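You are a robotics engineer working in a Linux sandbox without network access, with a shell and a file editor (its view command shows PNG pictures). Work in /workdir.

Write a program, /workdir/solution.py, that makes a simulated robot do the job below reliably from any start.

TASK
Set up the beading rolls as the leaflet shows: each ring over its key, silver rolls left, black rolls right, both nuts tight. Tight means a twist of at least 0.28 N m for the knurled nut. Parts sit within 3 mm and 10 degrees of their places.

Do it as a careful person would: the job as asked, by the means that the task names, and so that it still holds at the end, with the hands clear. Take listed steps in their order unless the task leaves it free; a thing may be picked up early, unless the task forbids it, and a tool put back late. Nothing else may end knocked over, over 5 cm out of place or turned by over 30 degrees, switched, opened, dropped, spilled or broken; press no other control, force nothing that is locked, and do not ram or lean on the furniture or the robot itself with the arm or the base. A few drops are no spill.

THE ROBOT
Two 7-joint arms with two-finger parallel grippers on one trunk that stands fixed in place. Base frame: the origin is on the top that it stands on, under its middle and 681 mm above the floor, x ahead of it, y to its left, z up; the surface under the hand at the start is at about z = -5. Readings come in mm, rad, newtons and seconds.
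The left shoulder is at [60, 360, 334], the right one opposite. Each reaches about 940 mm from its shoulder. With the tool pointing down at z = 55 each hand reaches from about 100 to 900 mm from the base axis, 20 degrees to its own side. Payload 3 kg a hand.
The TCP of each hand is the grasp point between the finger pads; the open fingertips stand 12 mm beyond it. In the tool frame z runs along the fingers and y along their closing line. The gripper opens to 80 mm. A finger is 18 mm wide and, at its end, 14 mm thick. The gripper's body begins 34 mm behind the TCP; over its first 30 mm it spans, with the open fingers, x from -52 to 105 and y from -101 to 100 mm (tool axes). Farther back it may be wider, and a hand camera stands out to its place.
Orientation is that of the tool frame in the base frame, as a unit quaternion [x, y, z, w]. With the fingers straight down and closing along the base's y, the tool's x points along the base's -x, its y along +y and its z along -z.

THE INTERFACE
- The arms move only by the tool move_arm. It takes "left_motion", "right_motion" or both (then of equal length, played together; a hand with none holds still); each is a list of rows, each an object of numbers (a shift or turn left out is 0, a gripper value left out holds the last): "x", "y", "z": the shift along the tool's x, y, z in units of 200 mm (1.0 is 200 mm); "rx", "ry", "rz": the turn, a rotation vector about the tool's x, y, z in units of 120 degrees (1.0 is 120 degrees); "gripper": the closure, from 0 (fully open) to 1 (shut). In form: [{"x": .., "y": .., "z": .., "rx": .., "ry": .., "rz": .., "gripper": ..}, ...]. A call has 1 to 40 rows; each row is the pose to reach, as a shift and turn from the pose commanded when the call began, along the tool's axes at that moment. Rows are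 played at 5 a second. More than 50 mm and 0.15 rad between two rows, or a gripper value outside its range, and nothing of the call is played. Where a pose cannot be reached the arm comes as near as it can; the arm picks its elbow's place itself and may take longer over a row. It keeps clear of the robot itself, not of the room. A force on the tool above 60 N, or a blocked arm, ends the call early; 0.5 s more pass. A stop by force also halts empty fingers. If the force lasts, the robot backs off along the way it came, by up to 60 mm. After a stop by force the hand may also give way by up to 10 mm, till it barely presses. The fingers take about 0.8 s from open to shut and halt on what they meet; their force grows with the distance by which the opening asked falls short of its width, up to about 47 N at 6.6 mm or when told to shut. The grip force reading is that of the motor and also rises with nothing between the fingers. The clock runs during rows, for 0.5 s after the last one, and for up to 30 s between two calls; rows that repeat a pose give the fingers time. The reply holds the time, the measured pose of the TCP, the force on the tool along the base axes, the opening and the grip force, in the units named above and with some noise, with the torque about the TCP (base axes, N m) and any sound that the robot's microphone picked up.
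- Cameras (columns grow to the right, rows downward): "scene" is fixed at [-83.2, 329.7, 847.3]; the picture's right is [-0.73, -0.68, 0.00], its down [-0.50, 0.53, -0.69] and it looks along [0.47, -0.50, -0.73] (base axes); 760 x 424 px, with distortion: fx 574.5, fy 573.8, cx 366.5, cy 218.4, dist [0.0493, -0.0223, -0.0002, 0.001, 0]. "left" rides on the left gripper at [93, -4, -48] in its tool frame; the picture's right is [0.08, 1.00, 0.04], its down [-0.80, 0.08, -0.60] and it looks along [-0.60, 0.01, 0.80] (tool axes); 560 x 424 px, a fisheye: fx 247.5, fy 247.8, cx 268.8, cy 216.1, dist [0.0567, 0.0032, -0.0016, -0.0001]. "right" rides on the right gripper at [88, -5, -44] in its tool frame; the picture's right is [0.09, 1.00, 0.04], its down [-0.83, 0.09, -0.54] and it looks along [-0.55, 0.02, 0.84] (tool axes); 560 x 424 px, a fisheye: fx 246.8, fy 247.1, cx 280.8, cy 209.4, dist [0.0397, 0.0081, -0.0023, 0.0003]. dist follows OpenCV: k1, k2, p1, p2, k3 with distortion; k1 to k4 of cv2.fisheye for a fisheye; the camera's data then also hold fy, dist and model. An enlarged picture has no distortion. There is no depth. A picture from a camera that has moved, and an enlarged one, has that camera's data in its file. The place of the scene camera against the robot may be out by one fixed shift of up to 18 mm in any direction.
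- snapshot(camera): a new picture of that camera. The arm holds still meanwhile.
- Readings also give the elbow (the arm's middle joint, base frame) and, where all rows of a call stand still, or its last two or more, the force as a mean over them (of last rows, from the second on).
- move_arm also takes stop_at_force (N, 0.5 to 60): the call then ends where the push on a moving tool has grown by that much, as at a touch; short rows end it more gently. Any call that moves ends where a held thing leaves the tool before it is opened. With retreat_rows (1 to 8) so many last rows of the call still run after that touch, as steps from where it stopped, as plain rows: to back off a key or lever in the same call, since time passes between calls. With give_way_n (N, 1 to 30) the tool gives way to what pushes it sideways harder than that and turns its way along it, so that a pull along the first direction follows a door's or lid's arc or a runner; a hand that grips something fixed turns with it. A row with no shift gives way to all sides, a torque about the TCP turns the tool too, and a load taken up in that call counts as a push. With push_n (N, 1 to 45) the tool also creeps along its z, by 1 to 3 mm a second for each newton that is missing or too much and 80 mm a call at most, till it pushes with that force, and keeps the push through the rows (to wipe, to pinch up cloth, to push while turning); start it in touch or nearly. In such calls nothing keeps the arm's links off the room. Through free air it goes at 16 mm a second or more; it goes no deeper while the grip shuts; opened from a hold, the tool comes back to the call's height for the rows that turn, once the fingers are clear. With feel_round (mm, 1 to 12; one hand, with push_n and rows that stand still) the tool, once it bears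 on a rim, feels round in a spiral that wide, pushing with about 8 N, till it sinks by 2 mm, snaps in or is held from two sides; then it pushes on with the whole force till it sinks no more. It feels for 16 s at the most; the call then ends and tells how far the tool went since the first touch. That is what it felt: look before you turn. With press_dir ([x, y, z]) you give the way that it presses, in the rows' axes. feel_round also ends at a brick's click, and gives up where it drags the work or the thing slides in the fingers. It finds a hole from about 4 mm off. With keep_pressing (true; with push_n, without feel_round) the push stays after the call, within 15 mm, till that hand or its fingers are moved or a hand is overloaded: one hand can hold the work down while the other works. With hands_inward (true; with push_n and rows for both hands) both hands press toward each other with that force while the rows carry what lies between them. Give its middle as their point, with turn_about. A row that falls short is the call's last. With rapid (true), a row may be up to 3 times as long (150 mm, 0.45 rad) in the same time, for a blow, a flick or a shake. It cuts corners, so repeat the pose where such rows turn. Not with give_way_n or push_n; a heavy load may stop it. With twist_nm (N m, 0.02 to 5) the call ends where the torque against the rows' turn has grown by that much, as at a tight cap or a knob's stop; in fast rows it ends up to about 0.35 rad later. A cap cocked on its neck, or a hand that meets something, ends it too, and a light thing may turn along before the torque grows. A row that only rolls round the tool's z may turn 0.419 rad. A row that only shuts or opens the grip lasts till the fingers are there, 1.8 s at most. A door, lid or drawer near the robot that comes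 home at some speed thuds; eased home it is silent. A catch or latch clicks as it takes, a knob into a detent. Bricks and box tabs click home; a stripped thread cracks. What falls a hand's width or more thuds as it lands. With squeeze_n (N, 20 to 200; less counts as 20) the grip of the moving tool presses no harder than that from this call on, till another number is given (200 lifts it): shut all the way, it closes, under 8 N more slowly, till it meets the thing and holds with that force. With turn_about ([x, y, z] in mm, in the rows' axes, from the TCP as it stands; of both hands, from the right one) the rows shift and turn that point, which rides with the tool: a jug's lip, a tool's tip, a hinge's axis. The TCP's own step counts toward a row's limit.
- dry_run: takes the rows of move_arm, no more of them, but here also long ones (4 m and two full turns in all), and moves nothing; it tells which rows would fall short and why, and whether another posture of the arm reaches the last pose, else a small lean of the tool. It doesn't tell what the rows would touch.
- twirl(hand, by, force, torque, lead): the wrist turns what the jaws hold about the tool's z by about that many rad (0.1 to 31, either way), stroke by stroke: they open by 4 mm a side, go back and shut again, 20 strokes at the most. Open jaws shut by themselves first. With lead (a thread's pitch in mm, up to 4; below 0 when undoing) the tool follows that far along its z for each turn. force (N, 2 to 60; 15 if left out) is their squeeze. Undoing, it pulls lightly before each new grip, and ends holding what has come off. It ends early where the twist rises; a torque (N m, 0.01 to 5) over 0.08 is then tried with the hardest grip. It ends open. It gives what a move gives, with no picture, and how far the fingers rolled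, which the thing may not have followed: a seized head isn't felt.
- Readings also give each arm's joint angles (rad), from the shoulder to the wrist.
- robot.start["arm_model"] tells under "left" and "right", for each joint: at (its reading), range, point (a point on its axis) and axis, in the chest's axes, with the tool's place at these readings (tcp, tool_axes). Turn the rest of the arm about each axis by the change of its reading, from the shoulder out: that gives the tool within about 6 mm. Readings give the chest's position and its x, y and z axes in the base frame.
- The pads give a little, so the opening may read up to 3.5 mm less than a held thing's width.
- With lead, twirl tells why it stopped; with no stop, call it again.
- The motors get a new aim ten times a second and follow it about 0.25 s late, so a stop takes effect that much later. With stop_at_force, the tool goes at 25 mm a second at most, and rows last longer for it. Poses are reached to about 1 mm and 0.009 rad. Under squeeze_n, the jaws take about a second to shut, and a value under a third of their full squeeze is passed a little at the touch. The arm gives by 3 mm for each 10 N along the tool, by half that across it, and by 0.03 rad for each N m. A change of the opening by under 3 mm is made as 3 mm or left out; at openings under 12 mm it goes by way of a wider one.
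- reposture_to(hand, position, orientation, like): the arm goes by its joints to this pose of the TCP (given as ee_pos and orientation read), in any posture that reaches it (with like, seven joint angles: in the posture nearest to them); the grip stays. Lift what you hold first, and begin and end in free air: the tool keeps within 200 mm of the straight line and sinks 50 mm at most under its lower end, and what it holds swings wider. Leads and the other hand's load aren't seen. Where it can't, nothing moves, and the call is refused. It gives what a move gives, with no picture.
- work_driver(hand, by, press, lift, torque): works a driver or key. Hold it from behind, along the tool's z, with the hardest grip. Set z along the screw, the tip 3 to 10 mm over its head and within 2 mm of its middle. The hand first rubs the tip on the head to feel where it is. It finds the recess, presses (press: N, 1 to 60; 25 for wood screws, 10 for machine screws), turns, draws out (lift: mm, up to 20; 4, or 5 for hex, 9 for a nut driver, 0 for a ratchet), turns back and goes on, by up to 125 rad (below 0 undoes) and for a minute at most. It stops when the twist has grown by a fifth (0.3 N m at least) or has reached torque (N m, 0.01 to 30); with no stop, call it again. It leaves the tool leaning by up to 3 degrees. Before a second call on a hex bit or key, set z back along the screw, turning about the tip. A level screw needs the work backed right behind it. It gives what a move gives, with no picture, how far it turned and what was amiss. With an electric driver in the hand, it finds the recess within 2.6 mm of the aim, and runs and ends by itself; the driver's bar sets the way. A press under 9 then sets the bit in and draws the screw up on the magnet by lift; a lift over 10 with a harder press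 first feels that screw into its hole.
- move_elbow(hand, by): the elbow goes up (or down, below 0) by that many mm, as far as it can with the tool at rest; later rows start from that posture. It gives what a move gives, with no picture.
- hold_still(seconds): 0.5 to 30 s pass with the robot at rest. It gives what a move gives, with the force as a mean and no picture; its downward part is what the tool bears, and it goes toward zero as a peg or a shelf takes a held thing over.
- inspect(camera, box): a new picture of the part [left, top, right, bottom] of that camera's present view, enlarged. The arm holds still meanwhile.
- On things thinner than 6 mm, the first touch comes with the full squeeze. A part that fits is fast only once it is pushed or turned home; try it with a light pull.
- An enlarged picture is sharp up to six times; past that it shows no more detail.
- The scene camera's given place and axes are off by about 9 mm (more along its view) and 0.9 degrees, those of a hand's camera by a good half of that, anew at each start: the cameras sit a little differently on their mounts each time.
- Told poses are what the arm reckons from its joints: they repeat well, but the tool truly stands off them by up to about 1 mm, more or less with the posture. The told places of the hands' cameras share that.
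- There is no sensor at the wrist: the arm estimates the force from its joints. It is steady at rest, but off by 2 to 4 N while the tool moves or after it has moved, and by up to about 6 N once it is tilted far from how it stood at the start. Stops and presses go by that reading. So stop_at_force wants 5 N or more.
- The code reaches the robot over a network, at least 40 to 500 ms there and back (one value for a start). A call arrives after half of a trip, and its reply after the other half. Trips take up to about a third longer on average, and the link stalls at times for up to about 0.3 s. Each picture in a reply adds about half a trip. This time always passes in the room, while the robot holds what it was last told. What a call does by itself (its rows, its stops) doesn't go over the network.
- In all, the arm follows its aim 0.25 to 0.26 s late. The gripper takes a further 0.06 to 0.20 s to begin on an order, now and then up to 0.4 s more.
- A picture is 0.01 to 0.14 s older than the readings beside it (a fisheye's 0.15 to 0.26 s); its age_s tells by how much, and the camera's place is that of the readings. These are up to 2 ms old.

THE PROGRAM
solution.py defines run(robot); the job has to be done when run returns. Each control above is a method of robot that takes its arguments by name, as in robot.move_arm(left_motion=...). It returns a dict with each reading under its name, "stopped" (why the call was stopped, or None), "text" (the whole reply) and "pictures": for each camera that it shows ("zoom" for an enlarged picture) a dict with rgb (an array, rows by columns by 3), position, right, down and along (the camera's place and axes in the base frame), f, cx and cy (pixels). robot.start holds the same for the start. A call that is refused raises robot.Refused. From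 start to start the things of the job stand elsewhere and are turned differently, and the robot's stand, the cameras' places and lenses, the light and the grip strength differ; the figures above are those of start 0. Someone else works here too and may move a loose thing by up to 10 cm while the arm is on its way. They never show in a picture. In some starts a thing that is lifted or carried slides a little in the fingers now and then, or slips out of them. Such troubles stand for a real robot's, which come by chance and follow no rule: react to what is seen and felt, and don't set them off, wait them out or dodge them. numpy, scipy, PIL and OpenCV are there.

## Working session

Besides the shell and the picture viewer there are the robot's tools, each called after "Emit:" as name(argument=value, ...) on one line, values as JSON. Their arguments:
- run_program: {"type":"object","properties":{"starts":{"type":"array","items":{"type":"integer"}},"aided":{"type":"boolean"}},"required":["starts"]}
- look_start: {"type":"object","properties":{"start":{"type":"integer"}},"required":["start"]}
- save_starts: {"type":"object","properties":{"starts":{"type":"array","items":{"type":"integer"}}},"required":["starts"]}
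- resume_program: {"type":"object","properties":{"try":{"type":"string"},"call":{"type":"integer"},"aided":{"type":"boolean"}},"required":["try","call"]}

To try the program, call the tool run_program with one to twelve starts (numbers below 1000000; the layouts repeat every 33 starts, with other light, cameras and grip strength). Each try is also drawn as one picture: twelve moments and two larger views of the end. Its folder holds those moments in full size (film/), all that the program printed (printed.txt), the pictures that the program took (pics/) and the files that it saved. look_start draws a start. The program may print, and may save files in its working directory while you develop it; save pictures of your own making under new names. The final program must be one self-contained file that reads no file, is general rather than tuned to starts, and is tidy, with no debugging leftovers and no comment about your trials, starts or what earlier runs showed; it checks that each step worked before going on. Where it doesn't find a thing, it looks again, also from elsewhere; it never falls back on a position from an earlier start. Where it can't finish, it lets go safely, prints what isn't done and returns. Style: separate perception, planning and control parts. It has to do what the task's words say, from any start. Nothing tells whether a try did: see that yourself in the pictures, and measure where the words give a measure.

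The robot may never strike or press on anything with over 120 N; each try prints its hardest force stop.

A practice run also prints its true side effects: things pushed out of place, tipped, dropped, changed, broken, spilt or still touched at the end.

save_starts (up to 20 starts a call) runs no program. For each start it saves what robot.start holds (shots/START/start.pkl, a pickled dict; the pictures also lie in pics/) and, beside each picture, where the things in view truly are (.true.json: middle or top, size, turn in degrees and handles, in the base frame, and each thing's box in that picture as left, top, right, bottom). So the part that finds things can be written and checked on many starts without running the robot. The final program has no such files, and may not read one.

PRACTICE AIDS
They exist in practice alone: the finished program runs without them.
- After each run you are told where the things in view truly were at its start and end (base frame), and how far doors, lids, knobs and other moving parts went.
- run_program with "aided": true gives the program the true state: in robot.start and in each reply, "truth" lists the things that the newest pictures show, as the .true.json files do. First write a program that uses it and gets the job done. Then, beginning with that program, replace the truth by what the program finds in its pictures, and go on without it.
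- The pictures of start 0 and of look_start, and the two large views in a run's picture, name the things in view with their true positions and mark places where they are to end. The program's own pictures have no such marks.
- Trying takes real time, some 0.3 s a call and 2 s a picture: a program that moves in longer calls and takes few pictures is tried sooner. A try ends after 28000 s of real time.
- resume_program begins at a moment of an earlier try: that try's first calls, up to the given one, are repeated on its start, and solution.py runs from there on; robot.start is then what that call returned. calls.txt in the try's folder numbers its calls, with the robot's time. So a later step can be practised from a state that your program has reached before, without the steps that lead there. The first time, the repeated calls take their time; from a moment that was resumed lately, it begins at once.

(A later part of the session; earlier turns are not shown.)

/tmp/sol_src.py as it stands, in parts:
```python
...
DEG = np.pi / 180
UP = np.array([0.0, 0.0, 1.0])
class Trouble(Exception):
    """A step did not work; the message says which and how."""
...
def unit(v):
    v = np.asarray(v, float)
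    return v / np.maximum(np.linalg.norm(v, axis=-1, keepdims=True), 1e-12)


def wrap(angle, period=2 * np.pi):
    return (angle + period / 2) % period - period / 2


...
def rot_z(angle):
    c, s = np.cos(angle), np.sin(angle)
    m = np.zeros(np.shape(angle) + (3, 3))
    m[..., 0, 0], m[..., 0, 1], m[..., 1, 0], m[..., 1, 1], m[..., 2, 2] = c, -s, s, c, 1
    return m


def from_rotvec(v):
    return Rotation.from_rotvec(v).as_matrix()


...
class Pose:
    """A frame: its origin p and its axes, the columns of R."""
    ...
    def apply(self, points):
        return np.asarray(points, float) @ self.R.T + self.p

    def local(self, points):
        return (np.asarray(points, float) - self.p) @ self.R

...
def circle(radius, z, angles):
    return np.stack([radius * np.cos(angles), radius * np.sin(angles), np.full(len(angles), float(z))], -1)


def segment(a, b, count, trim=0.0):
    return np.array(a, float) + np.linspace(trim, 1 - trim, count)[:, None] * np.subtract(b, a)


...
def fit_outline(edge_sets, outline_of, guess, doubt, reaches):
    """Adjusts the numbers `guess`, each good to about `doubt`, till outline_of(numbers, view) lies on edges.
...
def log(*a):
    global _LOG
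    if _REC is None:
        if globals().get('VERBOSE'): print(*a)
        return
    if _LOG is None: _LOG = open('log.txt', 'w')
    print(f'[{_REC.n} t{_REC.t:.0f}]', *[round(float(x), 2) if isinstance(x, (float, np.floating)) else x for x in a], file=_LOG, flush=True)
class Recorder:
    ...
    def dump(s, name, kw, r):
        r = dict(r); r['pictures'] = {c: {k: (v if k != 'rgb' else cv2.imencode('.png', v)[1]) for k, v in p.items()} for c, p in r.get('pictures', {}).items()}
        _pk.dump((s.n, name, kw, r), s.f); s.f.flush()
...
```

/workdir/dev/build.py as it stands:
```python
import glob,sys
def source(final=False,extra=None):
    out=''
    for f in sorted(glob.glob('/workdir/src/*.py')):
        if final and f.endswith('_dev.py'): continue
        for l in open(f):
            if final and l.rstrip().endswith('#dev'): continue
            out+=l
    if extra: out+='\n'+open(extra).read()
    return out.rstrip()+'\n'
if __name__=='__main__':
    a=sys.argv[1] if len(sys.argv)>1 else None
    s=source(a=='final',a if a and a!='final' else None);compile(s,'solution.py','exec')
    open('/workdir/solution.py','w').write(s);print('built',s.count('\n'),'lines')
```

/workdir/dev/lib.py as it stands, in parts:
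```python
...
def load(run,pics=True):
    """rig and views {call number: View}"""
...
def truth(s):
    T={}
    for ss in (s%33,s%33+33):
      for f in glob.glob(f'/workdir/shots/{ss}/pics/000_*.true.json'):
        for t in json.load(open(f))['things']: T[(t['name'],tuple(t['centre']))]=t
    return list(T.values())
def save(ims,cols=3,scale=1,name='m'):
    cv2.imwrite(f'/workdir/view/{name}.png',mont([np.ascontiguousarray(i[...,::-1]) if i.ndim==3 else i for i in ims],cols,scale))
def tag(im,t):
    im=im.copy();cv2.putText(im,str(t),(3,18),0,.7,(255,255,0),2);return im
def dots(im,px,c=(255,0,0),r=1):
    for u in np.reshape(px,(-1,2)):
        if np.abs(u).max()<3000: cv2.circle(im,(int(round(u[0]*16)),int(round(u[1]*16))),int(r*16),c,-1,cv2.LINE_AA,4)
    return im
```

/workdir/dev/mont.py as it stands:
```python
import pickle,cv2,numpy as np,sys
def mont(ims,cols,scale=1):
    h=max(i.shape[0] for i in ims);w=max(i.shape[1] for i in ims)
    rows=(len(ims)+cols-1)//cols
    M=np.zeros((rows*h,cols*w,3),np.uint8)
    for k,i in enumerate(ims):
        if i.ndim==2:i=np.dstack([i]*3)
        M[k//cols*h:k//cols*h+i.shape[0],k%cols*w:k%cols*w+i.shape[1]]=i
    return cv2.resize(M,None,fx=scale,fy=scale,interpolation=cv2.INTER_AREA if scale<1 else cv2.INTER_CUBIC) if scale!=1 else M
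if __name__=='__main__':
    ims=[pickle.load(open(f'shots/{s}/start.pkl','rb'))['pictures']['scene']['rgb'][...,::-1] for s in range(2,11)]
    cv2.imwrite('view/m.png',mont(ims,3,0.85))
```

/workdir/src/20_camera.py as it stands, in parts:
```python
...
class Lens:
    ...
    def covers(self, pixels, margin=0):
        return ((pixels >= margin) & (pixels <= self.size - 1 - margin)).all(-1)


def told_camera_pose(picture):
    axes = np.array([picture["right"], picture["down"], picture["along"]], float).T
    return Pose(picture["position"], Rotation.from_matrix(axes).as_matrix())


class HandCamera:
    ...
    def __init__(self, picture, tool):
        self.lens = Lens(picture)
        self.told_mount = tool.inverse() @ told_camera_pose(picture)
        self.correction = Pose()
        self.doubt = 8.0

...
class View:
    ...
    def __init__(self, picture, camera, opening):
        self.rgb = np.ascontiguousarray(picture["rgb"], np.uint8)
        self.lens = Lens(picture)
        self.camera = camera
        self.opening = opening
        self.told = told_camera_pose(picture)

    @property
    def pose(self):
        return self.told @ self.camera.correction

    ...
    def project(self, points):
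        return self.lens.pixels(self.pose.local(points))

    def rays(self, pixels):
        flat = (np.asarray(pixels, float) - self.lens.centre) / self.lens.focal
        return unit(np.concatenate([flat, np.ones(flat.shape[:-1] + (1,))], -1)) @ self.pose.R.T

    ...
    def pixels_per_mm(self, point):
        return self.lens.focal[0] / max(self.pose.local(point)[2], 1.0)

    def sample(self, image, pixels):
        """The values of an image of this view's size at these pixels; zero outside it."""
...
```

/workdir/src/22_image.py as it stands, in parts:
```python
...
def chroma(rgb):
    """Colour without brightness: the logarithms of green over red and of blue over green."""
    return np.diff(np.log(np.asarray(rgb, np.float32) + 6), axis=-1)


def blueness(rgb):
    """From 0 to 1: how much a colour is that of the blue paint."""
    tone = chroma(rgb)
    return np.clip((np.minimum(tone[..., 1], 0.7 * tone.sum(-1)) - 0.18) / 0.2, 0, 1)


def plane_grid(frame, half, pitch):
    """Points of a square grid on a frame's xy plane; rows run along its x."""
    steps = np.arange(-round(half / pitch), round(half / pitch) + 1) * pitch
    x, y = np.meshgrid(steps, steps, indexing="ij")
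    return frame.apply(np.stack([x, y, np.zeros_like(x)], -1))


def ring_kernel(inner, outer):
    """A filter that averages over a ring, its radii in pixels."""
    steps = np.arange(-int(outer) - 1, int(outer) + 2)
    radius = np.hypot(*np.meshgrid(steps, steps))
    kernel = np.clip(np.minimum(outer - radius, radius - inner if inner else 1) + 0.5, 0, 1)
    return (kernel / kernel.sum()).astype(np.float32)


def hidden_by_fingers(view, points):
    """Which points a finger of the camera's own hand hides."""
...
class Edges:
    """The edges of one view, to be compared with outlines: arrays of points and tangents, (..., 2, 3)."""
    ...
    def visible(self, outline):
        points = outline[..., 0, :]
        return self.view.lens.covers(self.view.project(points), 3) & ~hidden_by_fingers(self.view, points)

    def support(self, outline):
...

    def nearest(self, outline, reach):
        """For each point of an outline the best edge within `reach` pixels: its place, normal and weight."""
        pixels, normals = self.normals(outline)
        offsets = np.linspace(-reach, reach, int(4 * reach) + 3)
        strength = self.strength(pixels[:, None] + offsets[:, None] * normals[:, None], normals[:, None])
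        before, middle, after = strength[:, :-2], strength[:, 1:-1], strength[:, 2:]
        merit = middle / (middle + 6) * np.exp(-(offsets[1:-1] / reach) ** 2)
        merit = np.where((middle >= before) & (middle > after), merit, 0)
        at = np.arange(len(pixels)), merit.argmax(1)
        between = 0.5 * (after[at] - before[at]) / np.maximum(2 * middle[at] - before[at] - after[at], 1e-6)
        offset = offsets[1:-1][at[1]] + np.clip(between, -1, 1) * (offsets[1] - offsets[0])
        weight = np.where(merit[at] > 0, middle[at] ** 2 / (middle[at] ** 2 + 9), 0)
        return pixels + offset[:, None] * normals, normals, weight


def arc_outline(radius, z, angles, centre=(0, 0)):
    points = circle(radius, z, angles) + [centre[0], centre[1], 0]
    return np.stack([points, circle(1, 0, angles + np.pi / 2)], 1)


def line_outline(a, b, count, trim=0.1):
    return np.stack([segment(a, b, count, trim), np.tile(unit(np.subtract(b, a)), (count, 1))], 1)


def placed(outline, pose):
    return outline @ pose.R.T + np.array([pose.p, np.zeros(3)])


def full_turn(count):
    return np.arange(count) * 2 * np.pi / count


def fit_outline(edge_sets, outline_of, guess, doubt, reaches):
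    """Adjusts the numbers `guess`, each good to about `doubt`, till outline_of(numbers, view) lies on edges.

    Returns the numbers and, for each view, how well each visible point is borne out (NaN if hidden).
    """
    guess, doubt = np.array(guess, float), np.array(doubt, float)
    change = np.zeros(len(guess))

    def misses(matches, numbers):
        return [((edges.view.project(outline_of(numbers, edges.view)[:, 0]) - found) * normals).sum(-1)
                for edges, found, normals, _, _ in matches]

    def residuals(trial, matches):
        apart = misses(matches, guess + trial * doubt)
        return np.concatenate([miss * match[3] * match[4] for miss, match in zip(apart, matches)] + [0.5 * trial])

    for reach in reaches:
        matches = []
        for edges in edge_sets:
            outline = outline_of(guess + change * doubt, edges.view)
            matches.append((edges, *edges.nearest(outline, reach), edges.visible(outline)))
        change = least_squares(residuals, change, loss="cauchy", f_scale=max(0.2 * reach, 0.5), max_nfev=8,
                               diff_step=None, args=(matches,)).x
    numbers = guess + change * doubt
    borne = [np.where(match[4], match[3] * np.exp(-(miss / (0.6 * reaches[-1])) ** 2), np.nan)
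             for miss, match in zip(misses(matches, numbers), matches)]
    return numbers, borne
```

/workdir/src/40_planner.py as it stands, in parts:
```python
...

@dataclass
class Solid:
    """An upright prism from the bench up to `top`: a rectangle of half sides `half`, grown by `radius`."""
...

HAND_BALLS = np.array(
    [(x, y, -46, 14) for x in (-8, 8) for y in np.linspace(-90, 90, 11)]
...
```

View /workdir/view/m.png

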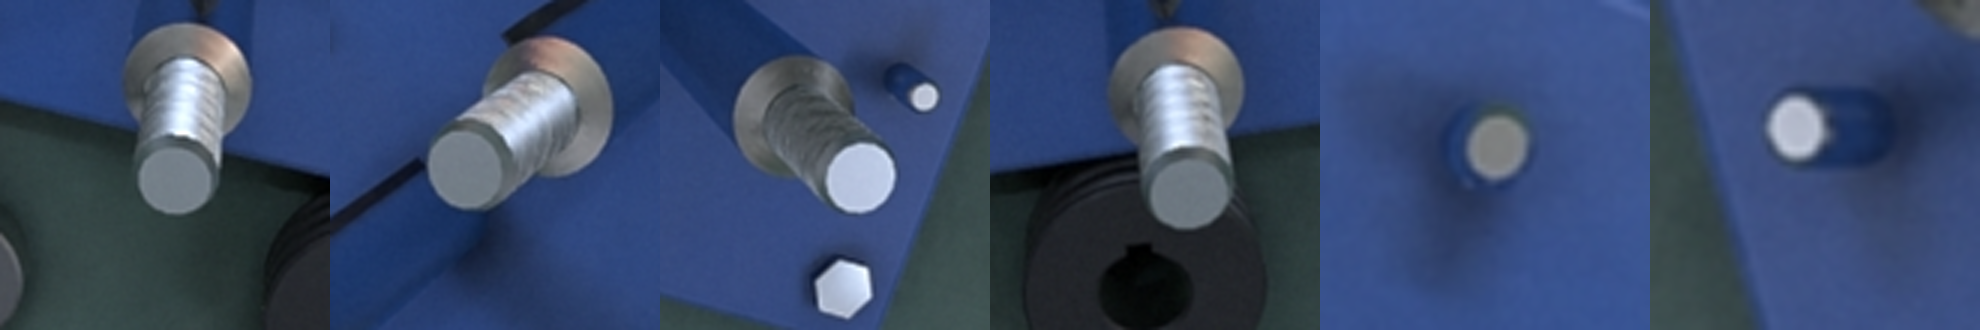

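```bash
cd /workdir; python3 - <<'E'
s=open('src/22_image.py').read()
a=s.index('def blueness');b=s.index('def plane_grid')
s=s[:a]+'''def ramp(value, low, high):
    return np.clip((value - low) / (high - low), 0, 1)


class Palette:
    """Sorts pixels by colour, with white and the mat's green as they look in this light."""

    def __init__(self, views):
        colours = np.concatenate([cv2.GaussianBlur(v.rgb, (0, 0), 1.5)[::4, ::4].reshape(-1, 3) for v in views])
        tones, green = chroma(colours), colours[:, 1]
        pale = (np.abs(tones) < 0.25).all(1) & (tones @ [1, -1] < 0.2) & (colours.max(1) < 245)
        self.white = np.median(tones[pale & (green >= np.percentile(green[pale], 60))], 0)
        tones = tones - self.white
        greenish = (tones[:, 0] > 0.1) & (tones @ [1, -1] > 0.18) & (np.abs(tones) < 0.7).all(1)
        self.mat = np.median(tones[greenish], 0)

    def shares(self, view):
        """For each colour an image that tells, from 0 to 1, how much each pixel has it."""
        if view.shares is None:
            rgb = cv2.GaussianBlur(view.rgb.astype(np.float32), (0, 0), 0.8)
            tone = chroma(rgb) - self.white
            cool, size = tone.sum(-1), np.linalg.norm(self.mat)
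            along, across = tone @ self.mat / size ** 2, np.abs(tone @ (self.mat[::-1] * [1, -1])) / size
            blue = ramp(np.minimum(tone[..., 1], 0.6 * cool), 0.12, 0.26)
            warm, yellowness = ramp(-cool, 0.25, 0.45), tone[..., 1] / np.minimum(cool, -0.01)
            mat = ramp(along, 0.4, 0.65) * ramp(across, 0.3, 0.18) * (1 - warm) * (1 - blue)
            brass, red = warm * ramp(yellowness, 0.55, 0.68), warm * ramp(yellowness, 0.33, 0.22)
            grey = np.clip(1 - mat - blue - warm, 0, 1)
            mat_level = np.median(rgb[mat > 0.5, 1]) if (mat > 0.5).mean() > 0.02 else 80.0
            view.shares = {"mat": mat, "blue": blue, "brass": brass, "red": red, "orange": warm - brass - red,
                           "grey": grey, "lightness": rgb[..., 1] / mat_level}
            view.shares = {name: image.astype(np.float32) for name, image in view.shares.items()}
        return view.shares


def seen_in(view, points, margin=2):
    return view.lens.covers(view.project(points), margin) & ~hidden_by_fingers(view, points)


def mean_over_views(views, images, points):
    """What the images show at these points, as a mean over the views that see them, and their number."""
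    total, count = np.zeros(points.shape[:-1], np.float32), np.zeros(points.shape[:-1], np.float32)
    for view, image in zip(views, images):
        pixels = view.project(points)
        weight = view.sample(open_pixels(view), pixels)
        total += weight * view.sample(image, pixels)
        count += weight
    return total / np.maximum(count, 1e-3), count


def open_pixels(view):
    """An image that is 1 where the view is not blocked by the hand's fingers."""
    if view.open is None:
        coarse = np.stack(np.meshgrid(*(np.arange(1.5, size, 4) for size in view.lens.size)), -1)
        blocked = hidden_by_fingers(view, view.pose.p + 400 * view.rays(coarse))
        view.open = cv2.resize(1 - blocked.astype(np.float32), tuple(view.lens.size.tolist()))
    return view.open


def bench_grid(x_range, y_range, z, pitch):
    x, y = np.meshgrid(np.arange(*x_range, pitch), np.arange(*y_range, pitch), indexing="ij")
    return np.stack([x, y, np.full(x.shape, z)], -1).astype(float)


'''+s[b:]
a=s.index('def plane_grid');b=s.index('def ring_kernel');s=s[:a]+s[b:]
s=s.replace('''        points = outline[..., 0, :]
        return self.view.lens.covers(self.view.project(points), 3) & ~hidden_by_fingers(self.view, points)
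''','''        return seen_in(self.view, outline[..., 0, :], 3)
''').replace("diff_step=None, ","")
s=s.replace('''    def nearest(self, outline, reach):''','''    def best_shift(self, outline, reach):
        """The shift in the picture, up to `reach` pixels, that lays an outline best on edges, and its support."""
        pixels, normals = self.normals(outline)
        best = np.zeros(2)
        for steps in (np.arange(-reach, reach + 0.1, 1.0), np.arange(-1, 1.01, 0.2)):
            shifts = best + np.stack(np.meshgrid(steps, steps), -1).reshape(-1, 2)
            strength = self.strength(pixels + shifts[:, None], normals)
            scores = (strength / (strength + 8)).mean(1)
            best = shifts[scores.argmax()]
        return best, scores.max()

    def nearest(self, outline, reach):''')
open('src/22_image.py','w').write(s)
s=open('src/20_camera.py').read()
s=s.replace("        self.told = told_camera_pose(picture)\n","        self.told = told_camera_pose(picture)\n        self.shares = self.open = None\n")
open('src/20_camera.py','w').write(s)
s=open('src/40_planner.py').read()
a=s.index('@dataclass\nclass Solid');b=s.index('HAND_BALLS = ')
solid=s[a:b];open('src/40_planner.py','w').write(s[:a]+s[b:])
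open('src/12_solid.py','w').write(solid.rstrip()+'\n\n\n')
E
cat > src/24_fixture.py <<'E'
# ======================================================================================
# Perception: the base with its shafts, and the calibration of the hand cameras
# ======================================================================================

LEFT, RIGHT = 1, -1


@dataclass
class Fixture:
    """The bolted base. Its frame lies on the plate's top, with x away from the robot; the keys face -x.

    The kit comes in several sizes: `scale` multiplies its nominal widths and `stretch` its heights.
    """
    pose: Pose
    scale: float = 1.0
    stretch: float = 1.0

    PLATE_HALF, PLATE_HEIGHT = (65.0, 100.0), 20.0
    BOLT = (50.0, 85.0, 5.0)
    SHAFT_X, PIN_X, HALF_SPAN = 10.0, -46.0, 36.0
    SHAFT_RADIUS, THREAD_RADIUS, TIP_RADIUS, PIN_TIP_RADIUS = 10.0, 6.0, 5.0, 2.9
    PIN_TOP, SHOULDER, SHAFT_TOP = 18.0, 108.0, 145.0

    @property
    def sizes(self):
        return np.array([self.scale, self.scale, self.stretch])

    @property
    def bench_z(self):
        return self.pose.p[2] - self.PLATE_HEIGHT * self.stretch

    def point(self, *nominal):
        return self.pose.apply(self.sizes * nominal)

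    def shaft(self, side, height):
        return self.point(self.SHAFT_X, side * self.HALF_SPAN, height)

    def landmarks(self):
        """The four bolt heads, the two pin tops, the two shoulders and the two shaft tops."""
        marks = [np.multiply(self.BOLT, (i, j, 1)) for i in (-1, 1) for j in (-1, 1)]
        for x, z in ((self.PIN_X, self.PIN_TOP), (self.SHAFT_X, self.SHOULDER), (self.SHAFT_X, self.SHAFT_TOP)):
            marks += [(x, side * self.HALF_SPAN, z) for side in (LEFT, RIGHT)]
        return self.pose.apply(self.sizes * marks)

    def landmark_outline(self, index, eye):
        """The circle round a landmark other than a bolt, as far as it shows from `eye`."""
        centre = self.landmarks()[index]
        radius = (self.PIN_TIP_RADIUS, self.SHAFT_RADIUS, self.TIP_RADIUS)[(index - 4) // 2]
        angles = full_turn(32)
        if radius == self.SHAFT_RADIUS:
            angles = np.arctan2(*(eye - centre)[1::-1]) + np.linspace(-2.2, 2.2, 32)
        return arc_outline(radius * self.scale, centre[2], angles, centre)

    def shaft_hides(self, points, eye):
        """Which points lie behind a bare shaft as seen from `eye`."""
        hidden = np.zeros(len(points), bool)
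        for side in (LEFT, RIGHT):
            axis = segment(self.shaft(side, 0), self.shaft(side, self.SHAFT_TOP), 30)
            apart = np.linalg.norm(np.cross(axis - points[:, None], unit(eye - points)[:, None]), axis=-1).min(1)
            beside = np.linalg.norm((points - axis[0])[:, :2], axis=1) > 5
            hidden |= beside & (apart < 19 * self.scale)
        return hidden


def find_plate(views, palette):
    """A first guess of the base: the one wide blue patch at about the plate's height."""
    pitch = 3.0
    grid = bench_grid((60, 720), (-900, 560), 15, pitch)
    blue, _ = mean_over_views(views, [palette.shares(v)["blue"] for v in views], grid)
    filled = ndimage.binary_fill_holes(ndimage.binary_closing(blue > 0.55, iterations=2))
    depth = ndimage.distance_transform_edt(filled) * pitch
    if depth.max() < 45:
        return None
    labels, _ = ndimage.label(ndimage.distance_transform_edt(depth < 30) * pitch <= 30)
    patch = grid[labels == labels.flat[depth.argmax()]][:, :2]
    centre, sides, angle = cv2.minAreaRect(patch.astype(np.float32))
    scale = np.clip(sum(sides) / (2 * sum(Fixture.PLATE_HALF)), 0.85, 1.2)
    return Fixture(Pose((*centre, 15), rot_z(wrap(angle * DEG + (sides[0] > sides[1]) * np.pi / 2, np.pi))), scale)


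def sight_bolts(view, palette, fixture, within):
    """The pixels at which bolt heads show as islands in the blue, by landmark index."""
    sightings = {}
    for index, bolt in enumerate(fixture.landmarks()[:4]):
        grid = bench_grid((-40, 40), (-40, 40), 0, 0.5) + bolt
        blue = view.sample(palette.shares(view)["blue"] * open_pixels(view), view.project(grid))
        labels, count = ndimage.label(ndimage.binary_opening(blue < 0.5, iterations=3))
        for label in range(1, count + 1):
            island = grid[labels == label]
            spread = np.linalg.norm(island - island.mean(0), axis=1).max() / fixture.scale
            roundness = len(island) / 4 / (np.pi * (spread * fixture.scale) ** 2)
            if 6 < spread < 12.5 and roundness > 0.68 and np.linalg.norm(island.mean(0) - bolt) < within:
                sightings[index] = view.project(island.mean(0))
    return sightings


def sight_landmarks(edges, fixture, within):
    """The pixels at which the landmarks' outlines show, by landmark index."""
    view, sightings = edges.view, {}
    marks = fixture.landmarks()
    for index in np.flatnonzero(~fixture.shaft_hides(marks, view.pose.p)):
        outlines = [fixture.landmark_outline(index, view.pose.p)] if index >= 4 else [
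            placed(hexagon_outline(8.0 * fixture.scale), Pose(marks[index], fixture.pose.R @ rot_z(turn)))
            for turn in np.arange(0, 60, 10) * DEG]
        if edges.visible(outlines[0]).all():
            reach = np.ceil(within * view.pixels_per_mm(marks[index]))
            shift, support = max((edges.best_shift(outline, reach) for outline in outlines), key=lambda s: s[1])
            if support > 0.35 and np.abs(shift).max() < reach:
                sightings[index] = view.project(marks[index]) + shift
    return sightings


def hexagon_outline(radius):
    corners = circle(radius, 0, full_turn(6))
    return np.concatenate([line_outline(corners[i - 1], corners[i], 4, 0.2) for i in range(6)])


def adjust_bundle(fixture, views, sightings):
    """Fits the base, and the corrections of the cameras, to the sightings. Returns it with the misses in pixels."""
    cameras = list(dict.fromkeys(view.camera for view in views))
    seen = [(view, list(s), np.array(list(s.values()))) for view, s in zip(views, sightings) if s]
    start = np.r_[fixture.pose.p, fixture.pose.yaw, fixture.scale, fixture.stretch]
    doubt = np.r_[30, 30, 30, 0.3, 0.2, 0.2, np.tile([5, 5, 5, 0.01, 0.01, 0.01], len(cameras)),
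                  np.full(3 * len(seen), 0.4)]

    def unpack(trial):
        change = trial * doubt
        base = start + change[:6]
        for i, camera in enumerate(cameras, 1):
            camera.correction = Pose(change[6 * i:6 * i + 3], from_rotvec(change[6 * i + 3:6 * i + 6]))
        return Fixture(Pose(base[:3], rot_z(base[3])), *base[4:]), change[6 + 6 * len(cameras):].reshape(-1, 3)

    def misses(trial):
        model, arm_errors = unpack(trial)
        marks = model.landmarks()
        return np.concatenate([view.project(marks[indices] + error) - pixels
                               for (view, indices, pixels), error in zip(seen, arm_errors)])

    best = least_squares(lambda trial: np.r_[misses(trial).ravel() / 0.3, trial], np.zeros(len(doubt)),
                         loss="soft_l1", f_scale=2.0, x_scale="jac", max_nfev=40).x
    log('bundle', len(seen), 'views', len(misses(best)), 'marks, miss', np.percentile(np.linalg.norm(misses(best), axis=1), [50, 90, 100]), 'arm', unpack(best)[1].std(0), (best * doubt)[6:18] * np.tile([1, 1, 1, 57, 57, 57], 2)) #dev
    return unpack(best)[0], np.linalg.norm(misses(best), axis=1)


def calibrate(fixture, views, palette):
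    """Locates and measures the base from views of it, and corrects the cameras that took them."""
    sightings = [sight_bolts(view, palette, fixture, 25) for view in views]
    if sum(len(s) >= 2 for s in sightings) < 4:
        raise Trouble("the bolts of the base do not show")
    fixture, _ = adjust_bundle(fixture, views, sightings)
    edge_sets = [Edges(view) for view in views]

    def support(model):
        return sum(edges.best_shift(model.landmark_outline(index, edges.view.pose.p), 3)[1]
                   for edges in edge_sets if edges.view.pixels_per_mm(model.pose.p) > 1.1 for index in range(6, 10))

    bolt_top = fixture.point(0, 0, Fixture.BOLT[2])
    fixture = max((Fixture(Pose(bolt_top - stretch * Fixture.BOLT[2] * UP, fixture.pose.R), fixture.scale, stretch)
                   for stretch in np.arange(0.78, 1.26, 0.015)), key=support)
    for within in (3.0, 1.5):
        fixture, misses = adjust_bundle(fixture, views, [sight_landmarks(e, fixture, within) for e in edge_sets])
    if len(misses) < 30 or np.median(misses) > 1:
        raise Trouble("the base does not look as expected")
    for view in views:
        view.camera.doubt, view.open = 1.5, None
    return fixture


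E
cat > dev/t1.py <<'E'
exec(open('/workdir/dev/lib.py').read())
import time
VERBOSE=1
for run in sorted(glob.glob('/workdir/runs/009*')):
    rig,V=load(run);V=list(V.values());t=time.time()
    pal=Palette(V[:9]);F=find_plate(V[:9],pal);print(run,pal.white,pal.mat,F.pose.p,F.pose.yaw/DEG,F.scale)
    W=[v for v in V[:-2] if seen_in(v,F.pose.p)]
    F=calibrate(F,W,pal);T={t['name']:t for t in truth(int(run.split('start')[1]))}
    print(F.pose.p,F.pose.yaw/DEG,F.scale,F.stretch,F.bench_z,'true',T['steady bridge']['size'],T['rim guide']['size'],T['rim guide']['foot_top_z'],time.time()-t)
    S=[sight_landmarks(Edges(v),F,1.5) for v in W]
    out=[]
    for i,m in enumerate(F.landmarks()):
        r=least_squares(lambda x:np.concatenate([v.project(x)-s[i] for v,s in zip(W,S) if i in s]+[.01*(x-m)]),m,loss='soft_l1',f_scale=.5);out.append(F.pose.local(r.x)/F.sizes)
    print(np.array(out).T)
E
python3 dev/t1.py
```

```text
/workdir/runs/009_start1 [ 0.03 -0.06] [ 0.3  -0.18] [ 328.3  -237.34   15.  ] 6.009006023406982 1.066833126183712
bundle 15 views 48 marks, miss [0.15 0.29 0.5 ] arm [0.18 0.24 0.12] [-3.6   0.95  0.38  0.22  0.47  0.04  6.07  1.17 11.85 -0.27  0.54 -0.43]
bundle 15 views 118 marks, miss [0.25 0.51 0.85] arm [0.21 0.34 0.16] [-3.76  0.79  0.64  0.19  0.44  0.13  6.48  0.8  12.08 -0.28  0.42 -0.35]
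bundle 15 views 118 marks, miss [0.25 0.5  0.8 ] arm [0.22 0.34 0.15] [-3.79  0.8   0.6   0.19  0.44  0.15  6.49  0.83 12.06 -0.28  0.42 -0.34]
[ 327.07 -231.22   20.95] 6.043948211680407 1.014136499995871 1.1444729653438948 -1.9397259897465453 true [117.0, 32.0, 18.0] [111.0, 22.0, 34.0] [-3.0, 31.0] 16.11922597885132
[[-50.   -50.07  50.01  49.79 -46.03 -45.98   9.95   9.95   9.98   9.93]
 [-85.    85.07 -85.15  85.02  36.06 -35.96  36.05 -35.98  35.91 -35.98]
 [  4.53   4.91   4.8    4.97  18.45  18.33 108.05 107.9  145.03 145.13]]
/workdir/runs/009_start2 [ 0.07 -0.04] [ 0.34 -0.15] [ 285.49 -124.08   15.  ] 1.9091525077819806 0.9422039378773083
bundle 15 views 53 marks, miss [0.22 0.37 0.7 ] arm [0.41 0.94 0.2 ] [-4.2   2.46  3.57  0.18  0.08 -0.62 -0.34  3.76 -0.6   0.38 -0.28 -0.54]
bundle 15 views 116 marks, miss [0.33 0.6  1.42] arm [0.5  0.9  0.28] [-4.53  2.07  3.75  0.14  0.08 -0.47  0.88  2.52 -0.57  0.23 -0.45 -0.48]
bundle 15 views 102 marks, miss [0.27 0.55 0.82] arm [0.44 0.74 0.3 ] [-4.52  1.99  3.92  0.14  0.06 -0.43  0.82  2.31 -0.55  0.2  -0.45 -0.44]
[ 288.53 -126.08   18.6 ] 1.7876891380608866 0.9022756113957329 0.9647154201451283 -0.6946320922833031 true [104.0, 29.0, 15.0] [99.0, 20.0, 29.0] [-1.0, 28.0] 16.050062894821167
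[[-50.08 -50.    49.85  49.89 -45.97 -46.08   9.94   9.89   9.93   9.88]
 [-85.03  84.93 -85.07  84.83  35.9  -36.07  35.75 -36.14  35.84 -36.13]
 [  5.09   5.48   4.97   4.5   18.98  18.59 108.25 107.87 145.03 145.11]]
/workdir/runs/009_start28 [0.03 0.03] [ 0.22 -0.05] [265.5  -1.5  15. ] 0.0 0.9818181818181818
bundle 16 views 55 marks, miss [0.15 0.27 0.6 ] arm [0.26 0.22 0.1 ] [-2.89  0.55  7.7  -0.02  0.32  0.1   0.87  3.55 -4.74 -0.1  -0.23 -0.15]
bundle 16 views 125 marks, miss [0.18 0.43 1.06] arm [0.28 0.18 0.14] [-2.76 -0.19  7.87 -0.1   0.33  0.08  0.85  2.96 -4.47 -0.16 -0.22 -0.14]
bundle 16 views 124 marks, miss [0.19 0.35 1.09] arm [0.28 0.18 0.13] [-2.78 -0.12  7.73 -0.1   0.34  0.06  0.82  3.05 -4.63 -0.16 -0.21 -0.15]
[267.09   1.66  15.07] -0.03605415771303818 0.9409896197532144 0.8925671313285808 -2.7784528468879035 true [109.0, 30.0, 14.0] [104.0, 21.0, 27.0] [-4.0, 22.0] 16.357257604599
[[-50.05 -49.99  49.88  49.98 -45.97 -45.95  10.1   10.06  10.08  10.03]
 [-85.06  84.9  -84.99  85.09  35.88 -36.18  36.   -35.99  36.06 -36.04]
 [  5.     4.92   4.91   5.4   18.32  18.17 107.77 107.8  144.66 145.03]]
/workdir/runs/009_start8 [ 0.06 -0.02] [ 0.21 -0.1 ] [ 325.8  -446.15   15.  ] 2.544804096221927 1.1067862770774148
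bundle 13 views 45 marks, miss [0.18 0.34 0.55] arm [0.25 0.28 0.25] [ -3.46   5.39   4.71  -0.15  -0.24  -0.24  -2.87  -1.29 -10.12  -0.07  -0.18  -0.19]
bundle 13 views 100 marks, miss [0.23 0.49 0.85] arm [0.3  0.29 0.23] [ -3.69   5.85   4.76  -0.09  -0.24  -0.18  -3.66  -2.07 -10.17  -0.18  -0.11  -0.02]
bundle 13 views 100 marks, miss [0.24 0.48 0.97] arm [0.3  0.3  0.24] [ -3.74   5.8    4.78  -0.09  -0.24  -0.17  -3.68  -2.11 -10.17  -0.18  -0.1   -0.02]
[ 334.61 -450.96   21.21] 2.0876227547345882 1.060390535439534 0.9845571294923956 1.5159064604311965 true [123.0, 34.0, 16.0] [116.0, 23.0, 29.0] [-1.0, 28.0] 13.15427041053772
[[-50.08 -50.    50.24  50.   -46.01 -46.    10.19  10.19  10.1   10.21]
 [-85.    85.04 -84.96  85.03  35.98 -36.03  36.02 -36.02  35.95 -36.14]
 [  4.47   5.16   4.47   4.82  18.16  17.89 107.52 107.56 144.8  144.79]]
```

```bash
cd /workdir; sed -i 's/self.doubt = 8.0/self.doubt = 12.0/' src/20_camera.py; sed -i 's/PIN_TOP, SHOULDER, SHAFT_TOP = 18.0,/PIN_TOP, SHOULDER, SHAFT_TOP = 18.3,/' src/24_fixture.py
cat >> dev/lib.py <<'E'
def calibrated(run):
    rig,V=load(run);V=list(V.values());pal=Palette(V[:9])
    if not os.path.exists(run+'/cal.pkl'):
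        F=find_plate(V[:9],pal);F=calibrate(F,[v for v in V[:-2] if seen_in(v,F.pose.p)],pal)
        pickle.dump((F.pose.p,F.pose.R,F.scale,F.stretch,{h:(c.correction.p,c.correction.R) for h,c in rig.cameras.items()}),open(run+'/cal.pkl','wb'))
    p,R,s,k,C=pickle.load(open(run+'/cal.pkl','rb'))
    for h in C: rig.cameras[h].correction=Pose(*C[h]);rig.cameras[h].doubt=1.5
    for v in V: v.open=None
    return rig,V,pal,Fixture(Pose(p,R),s,k)
E
cat > dev/t2.py <<'E'
exec(open('/workdir/dev/lib.py').read())
import collections
A=collections.defaultdict(list);ims={}
for run in sorted(glob.glob('/workdir/runs/009*')):
    rig,V,pal,F=calibrated(run);s=F.scale;E={v:Edges(v) for v in V}
    for t in truth(int(run.split('start')[1])):
        if t['size'][2]>50 or 'cup' in t['name']: continue
        top=np.array([*t['centre'][:2],t['foot_top_z'][1]])
        W=[v for v in V if seen_in(v,top,60) and v.pixels_per_mm(top)>1.2]
        if not W: continue
        v=max(W,key=lambda v:v.pixels_per_mm(top));k=v.pixels_per_mm(top)
        if k>ims.get(t['name'],(0,))[0]:
            G=Pose(top,rot_z(t['yaw']*DEG)).apply(bench_grid((-40,40),(-40,40),0,.2)*(1 if t['size'][0]<70 else 1.7))
            ims[t['name']]=(k,tag(v.sample(v.rgb,v.project(G)).astype(np.uint8),t['name']))
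        if len(W)<3 or t['size'][0]>70: continue
        nut='nut' in t['name']
        f=lambda x,v:np.r_[arc_outline(x[3],x[2],full_turn(48),x[:2]),arc_outline(x[4],x[2],full_turn(32),x[:2])]
        x,b=fit_outline([E[v] for v in W],f,[*top,t['size'][0]/2-1.5,(6.5 if nut else 10.6)*s],[2,2,2,2,1],[4,3,2,2])
        A[t['name']].append([*(x[:3]-top),x[3]/s,x[4]/s,t['size'][0]/2/s,t['size'][2]/F.stretch,(x[2]-F.pose.p[2])/F.stretch,np.nanmean(b)])
for k,v in A.items(): print(k,'\n',np.array(v))
save([v[1] for v in ims.values()],5,.95)
E
python3 dev/t2.py
```

```text
long spacer 
 [[-0.27  1.22 -0.26 17.59 10.1  17.73 25.9   5.38  0.62]
 [-0.23  0.83  0.68 17.84 10.   17.45 25.37  3.56  0.62]]
triple ridged roll 
 [[ 2.07 -1.35 -3.76 25.52  9.95 26.05 25.9   1.75  0.62]]
twin grooved roll 
 [[ 0.31 -0.52 -2.34 26.96 10.21 27.16 30.05  7.37  0.75]]
short spacer 
 [[ 0.13  0.33 -0.37 17.84 10.09 17.54 15.68 -5.97  0.82]
 [ 0.2   0.61  0.05 17.68 10.1  17.54 15.68 -5.49  0.74]
 [ 0.15  0.58 -0.23 17.66 10.22 17.45 16.24 -7.51  0.66]]
twin ridged roll 
 [[ 0.33  0.4  -1.57 24.98  9.98 26.57 30.24  6.13  0.61]]
brass bush 
 [[ 0.3  -0.46 -0.43 19.42 10.32 19.66 15.68 -6.04  0.72]]
triple grooved roll 
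 [[ 1.08  0.49 -0.82 27.2  10.21 27.1  25.76  3.62  0.62]]
```

View /workdir/view/m.png

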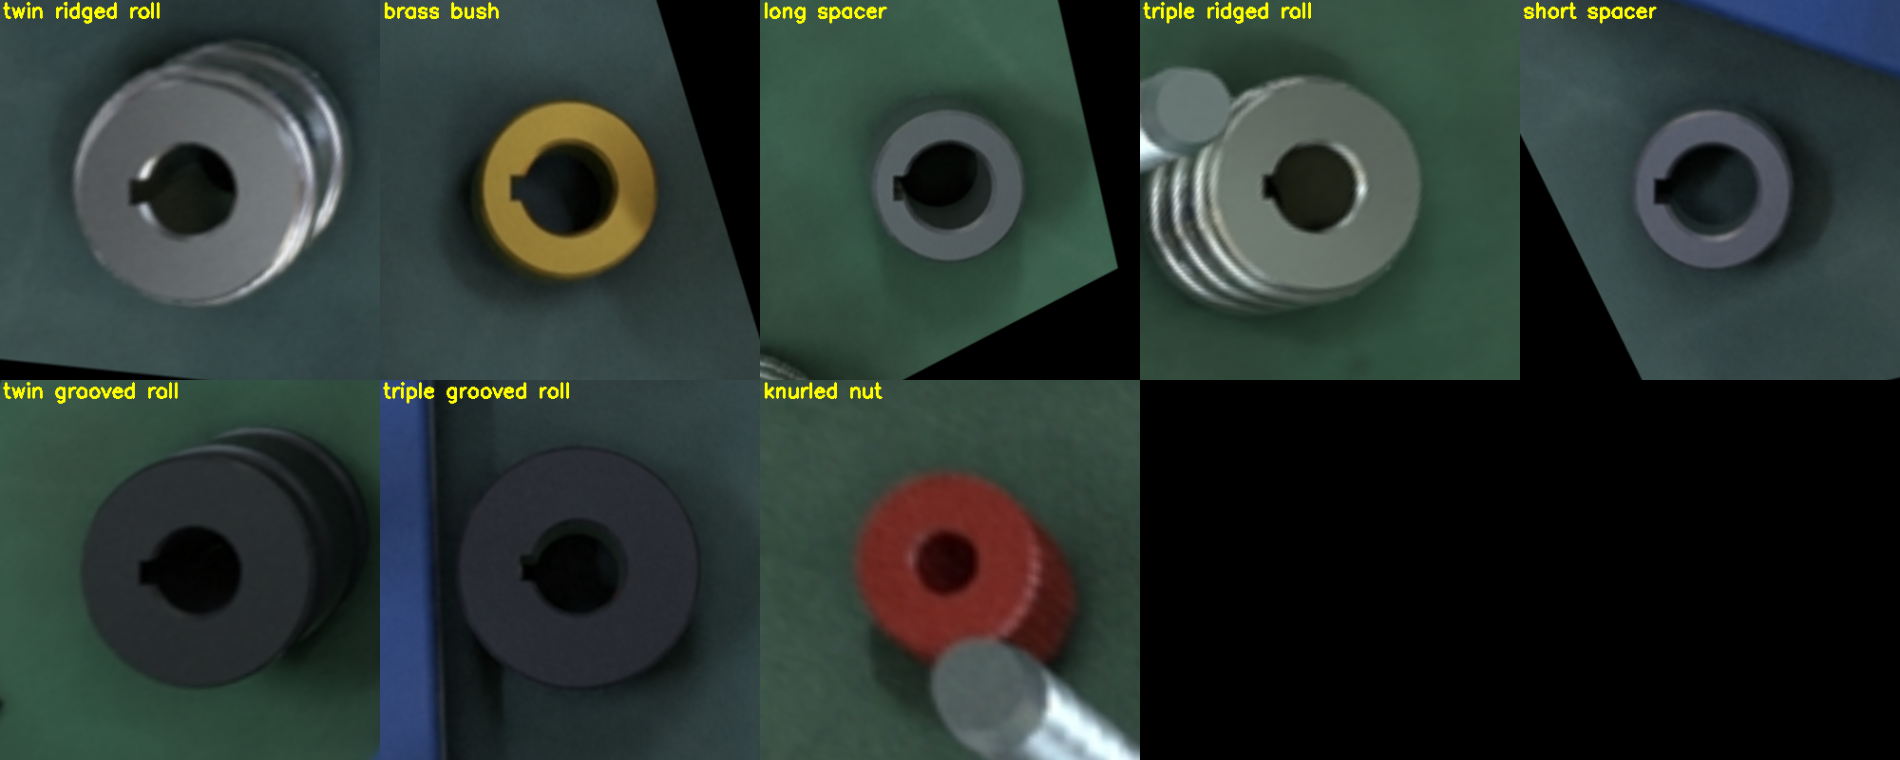

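```bash
cd /workdir; ls src dev exp runs; wc -l src/*
cat src/22_image.py | sed -n 1,60p
```

```text
dev:
ba0.py
base.py
build.py
kin0.py
lay.py
lib.py
mont.py
show.py
t1.py
t2.py
tones.py

exp:
survey.py

runs:
002_start1
004_start2
005_start2
006_start2
007_start2
008_start2
009_start1
009_start2
009_start28
009_start8

src:
00_head.py
10_geometry.py
12_solid.py
20_camera.py
22_image.py
24_fixture.py
40_planner.py
50_control.py
95_dev.py
   24 src/00_head.py
  170 src/10_geometry.py
   27 src/12_solid.py
   91 src/20_camera.py
  199 src/22_image.py
  168 src/24_fixture.py
  206 src/40_planner.py
  101 src/50_control.py
   34 src/95_dev.py
 1020 total
# ======================================================================================
# Perception: colours and edges
# ======================================================================================

def chroma(rgb):
    """Colour without brightness: the logarithms of green over red and of blue over green."""
    return np.diff(np.log(np.asarray(rgb, np.float32) + 6), axis=-1)


def ramp(value, low, high):
    return np.clip((value - low) / (high - low), 0, 1)


class Palette:
    """Sorts pixels by colour, with white and the mat's green as they look in this light."""

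    def __init__(self, views):
        colours = np.concatenate([cv2.GaussianBlur(v.rgb, (0, 0), 1.5)[::4, ::4].reshape(-1, 3) for v in views])
        tones, green = chroma(colours), colours[:, 1]
        pale = (np.abs(tones) < 0.25).all(1) & (tones @ [1, -1] < 0.2) & (colours.max(1) < 245)
        self.white = np.median(tones[pale & (green >= np.percentile(green[pale], 60))], 0)
        tones = tones - self.white
        greenish = (tones[:, 0] > 0.1) & (tones @ [1, -1] > 0.18) & (np.abs(tones) < 0.7).all(1)
        self.mat = np.median(tones[greenish], 0)

    def shares(self, view):
        """For each colour an image that tells, from 0 to 1, how much each pixel has it."""
        if view.shares is None:
            rgb = cv2.GaussianBlur(view.rgb.astype(np.float32), (0, 0), 0.8)
            tone = chroma(rgb) - self.white
            cool, size = tone.sum(-1), np.linalg.norm(self.mat)
            along, across = tone @ self.mat / size ** 2, np.abs(tone @ (self.mat[::-1] * [1, -1])) / size
            blue = ramp(np.minimum(tone[..., 1], 0.6 * cool), 0.12, 0.26)
            warm, yellowness = ramp(-cool, 0.25, 0.45), tone[..., 1] / np.minimum(cool, -0.01)
            mat = ramp(along, 0.4, 0.65) * ramp(across, 0.3, 0.18) * (1 - warm) * (1 - blue)
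            brass, red = warm * ramp(yellowness, 0.55, 0.68), warm * ramp(yellowness, 0.33, 0.22)
            grey = np.clip(1 - mat - blue - warm, 0, 1)
            mat_level = np.median(rgb[mat > 0.5, 1]) if (mat > 0.5).mean() > 0.02 else 80.0
            view.shares = {"mat": mat, "blue": blue, "brass": brass, "red": red, "orange": warm - brass - red,
                           "grey": grey, "lightness": rgb[..., 1] / mat_level}
            view.shares = {name: image.astype(np.float32) for name, image in view.shares.items()}
        return view.shares


def seen_in(view, points, margin=2):
    return view.lens.covers(view.project(points), margin) & ~hidden_by_fingers(view, points)


def mean_over_views(views, images, points):
    """What the images show at these points, as a mean over the views that see them, and their number."""
    total, count = np.zeros(points.shape[:-1], np.float32), np.zeros(points.shape[:-1], np.float32)
    for view, image in zip(views, images):
        pixels = view.project(points)
        weight = view.sample(open_pixels(view), pixels)
        total += weight * view.sample(image, pixels)
        count += weight
    return total / np.maximum(count, 1e-3), count


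def open_pixels(view):
```

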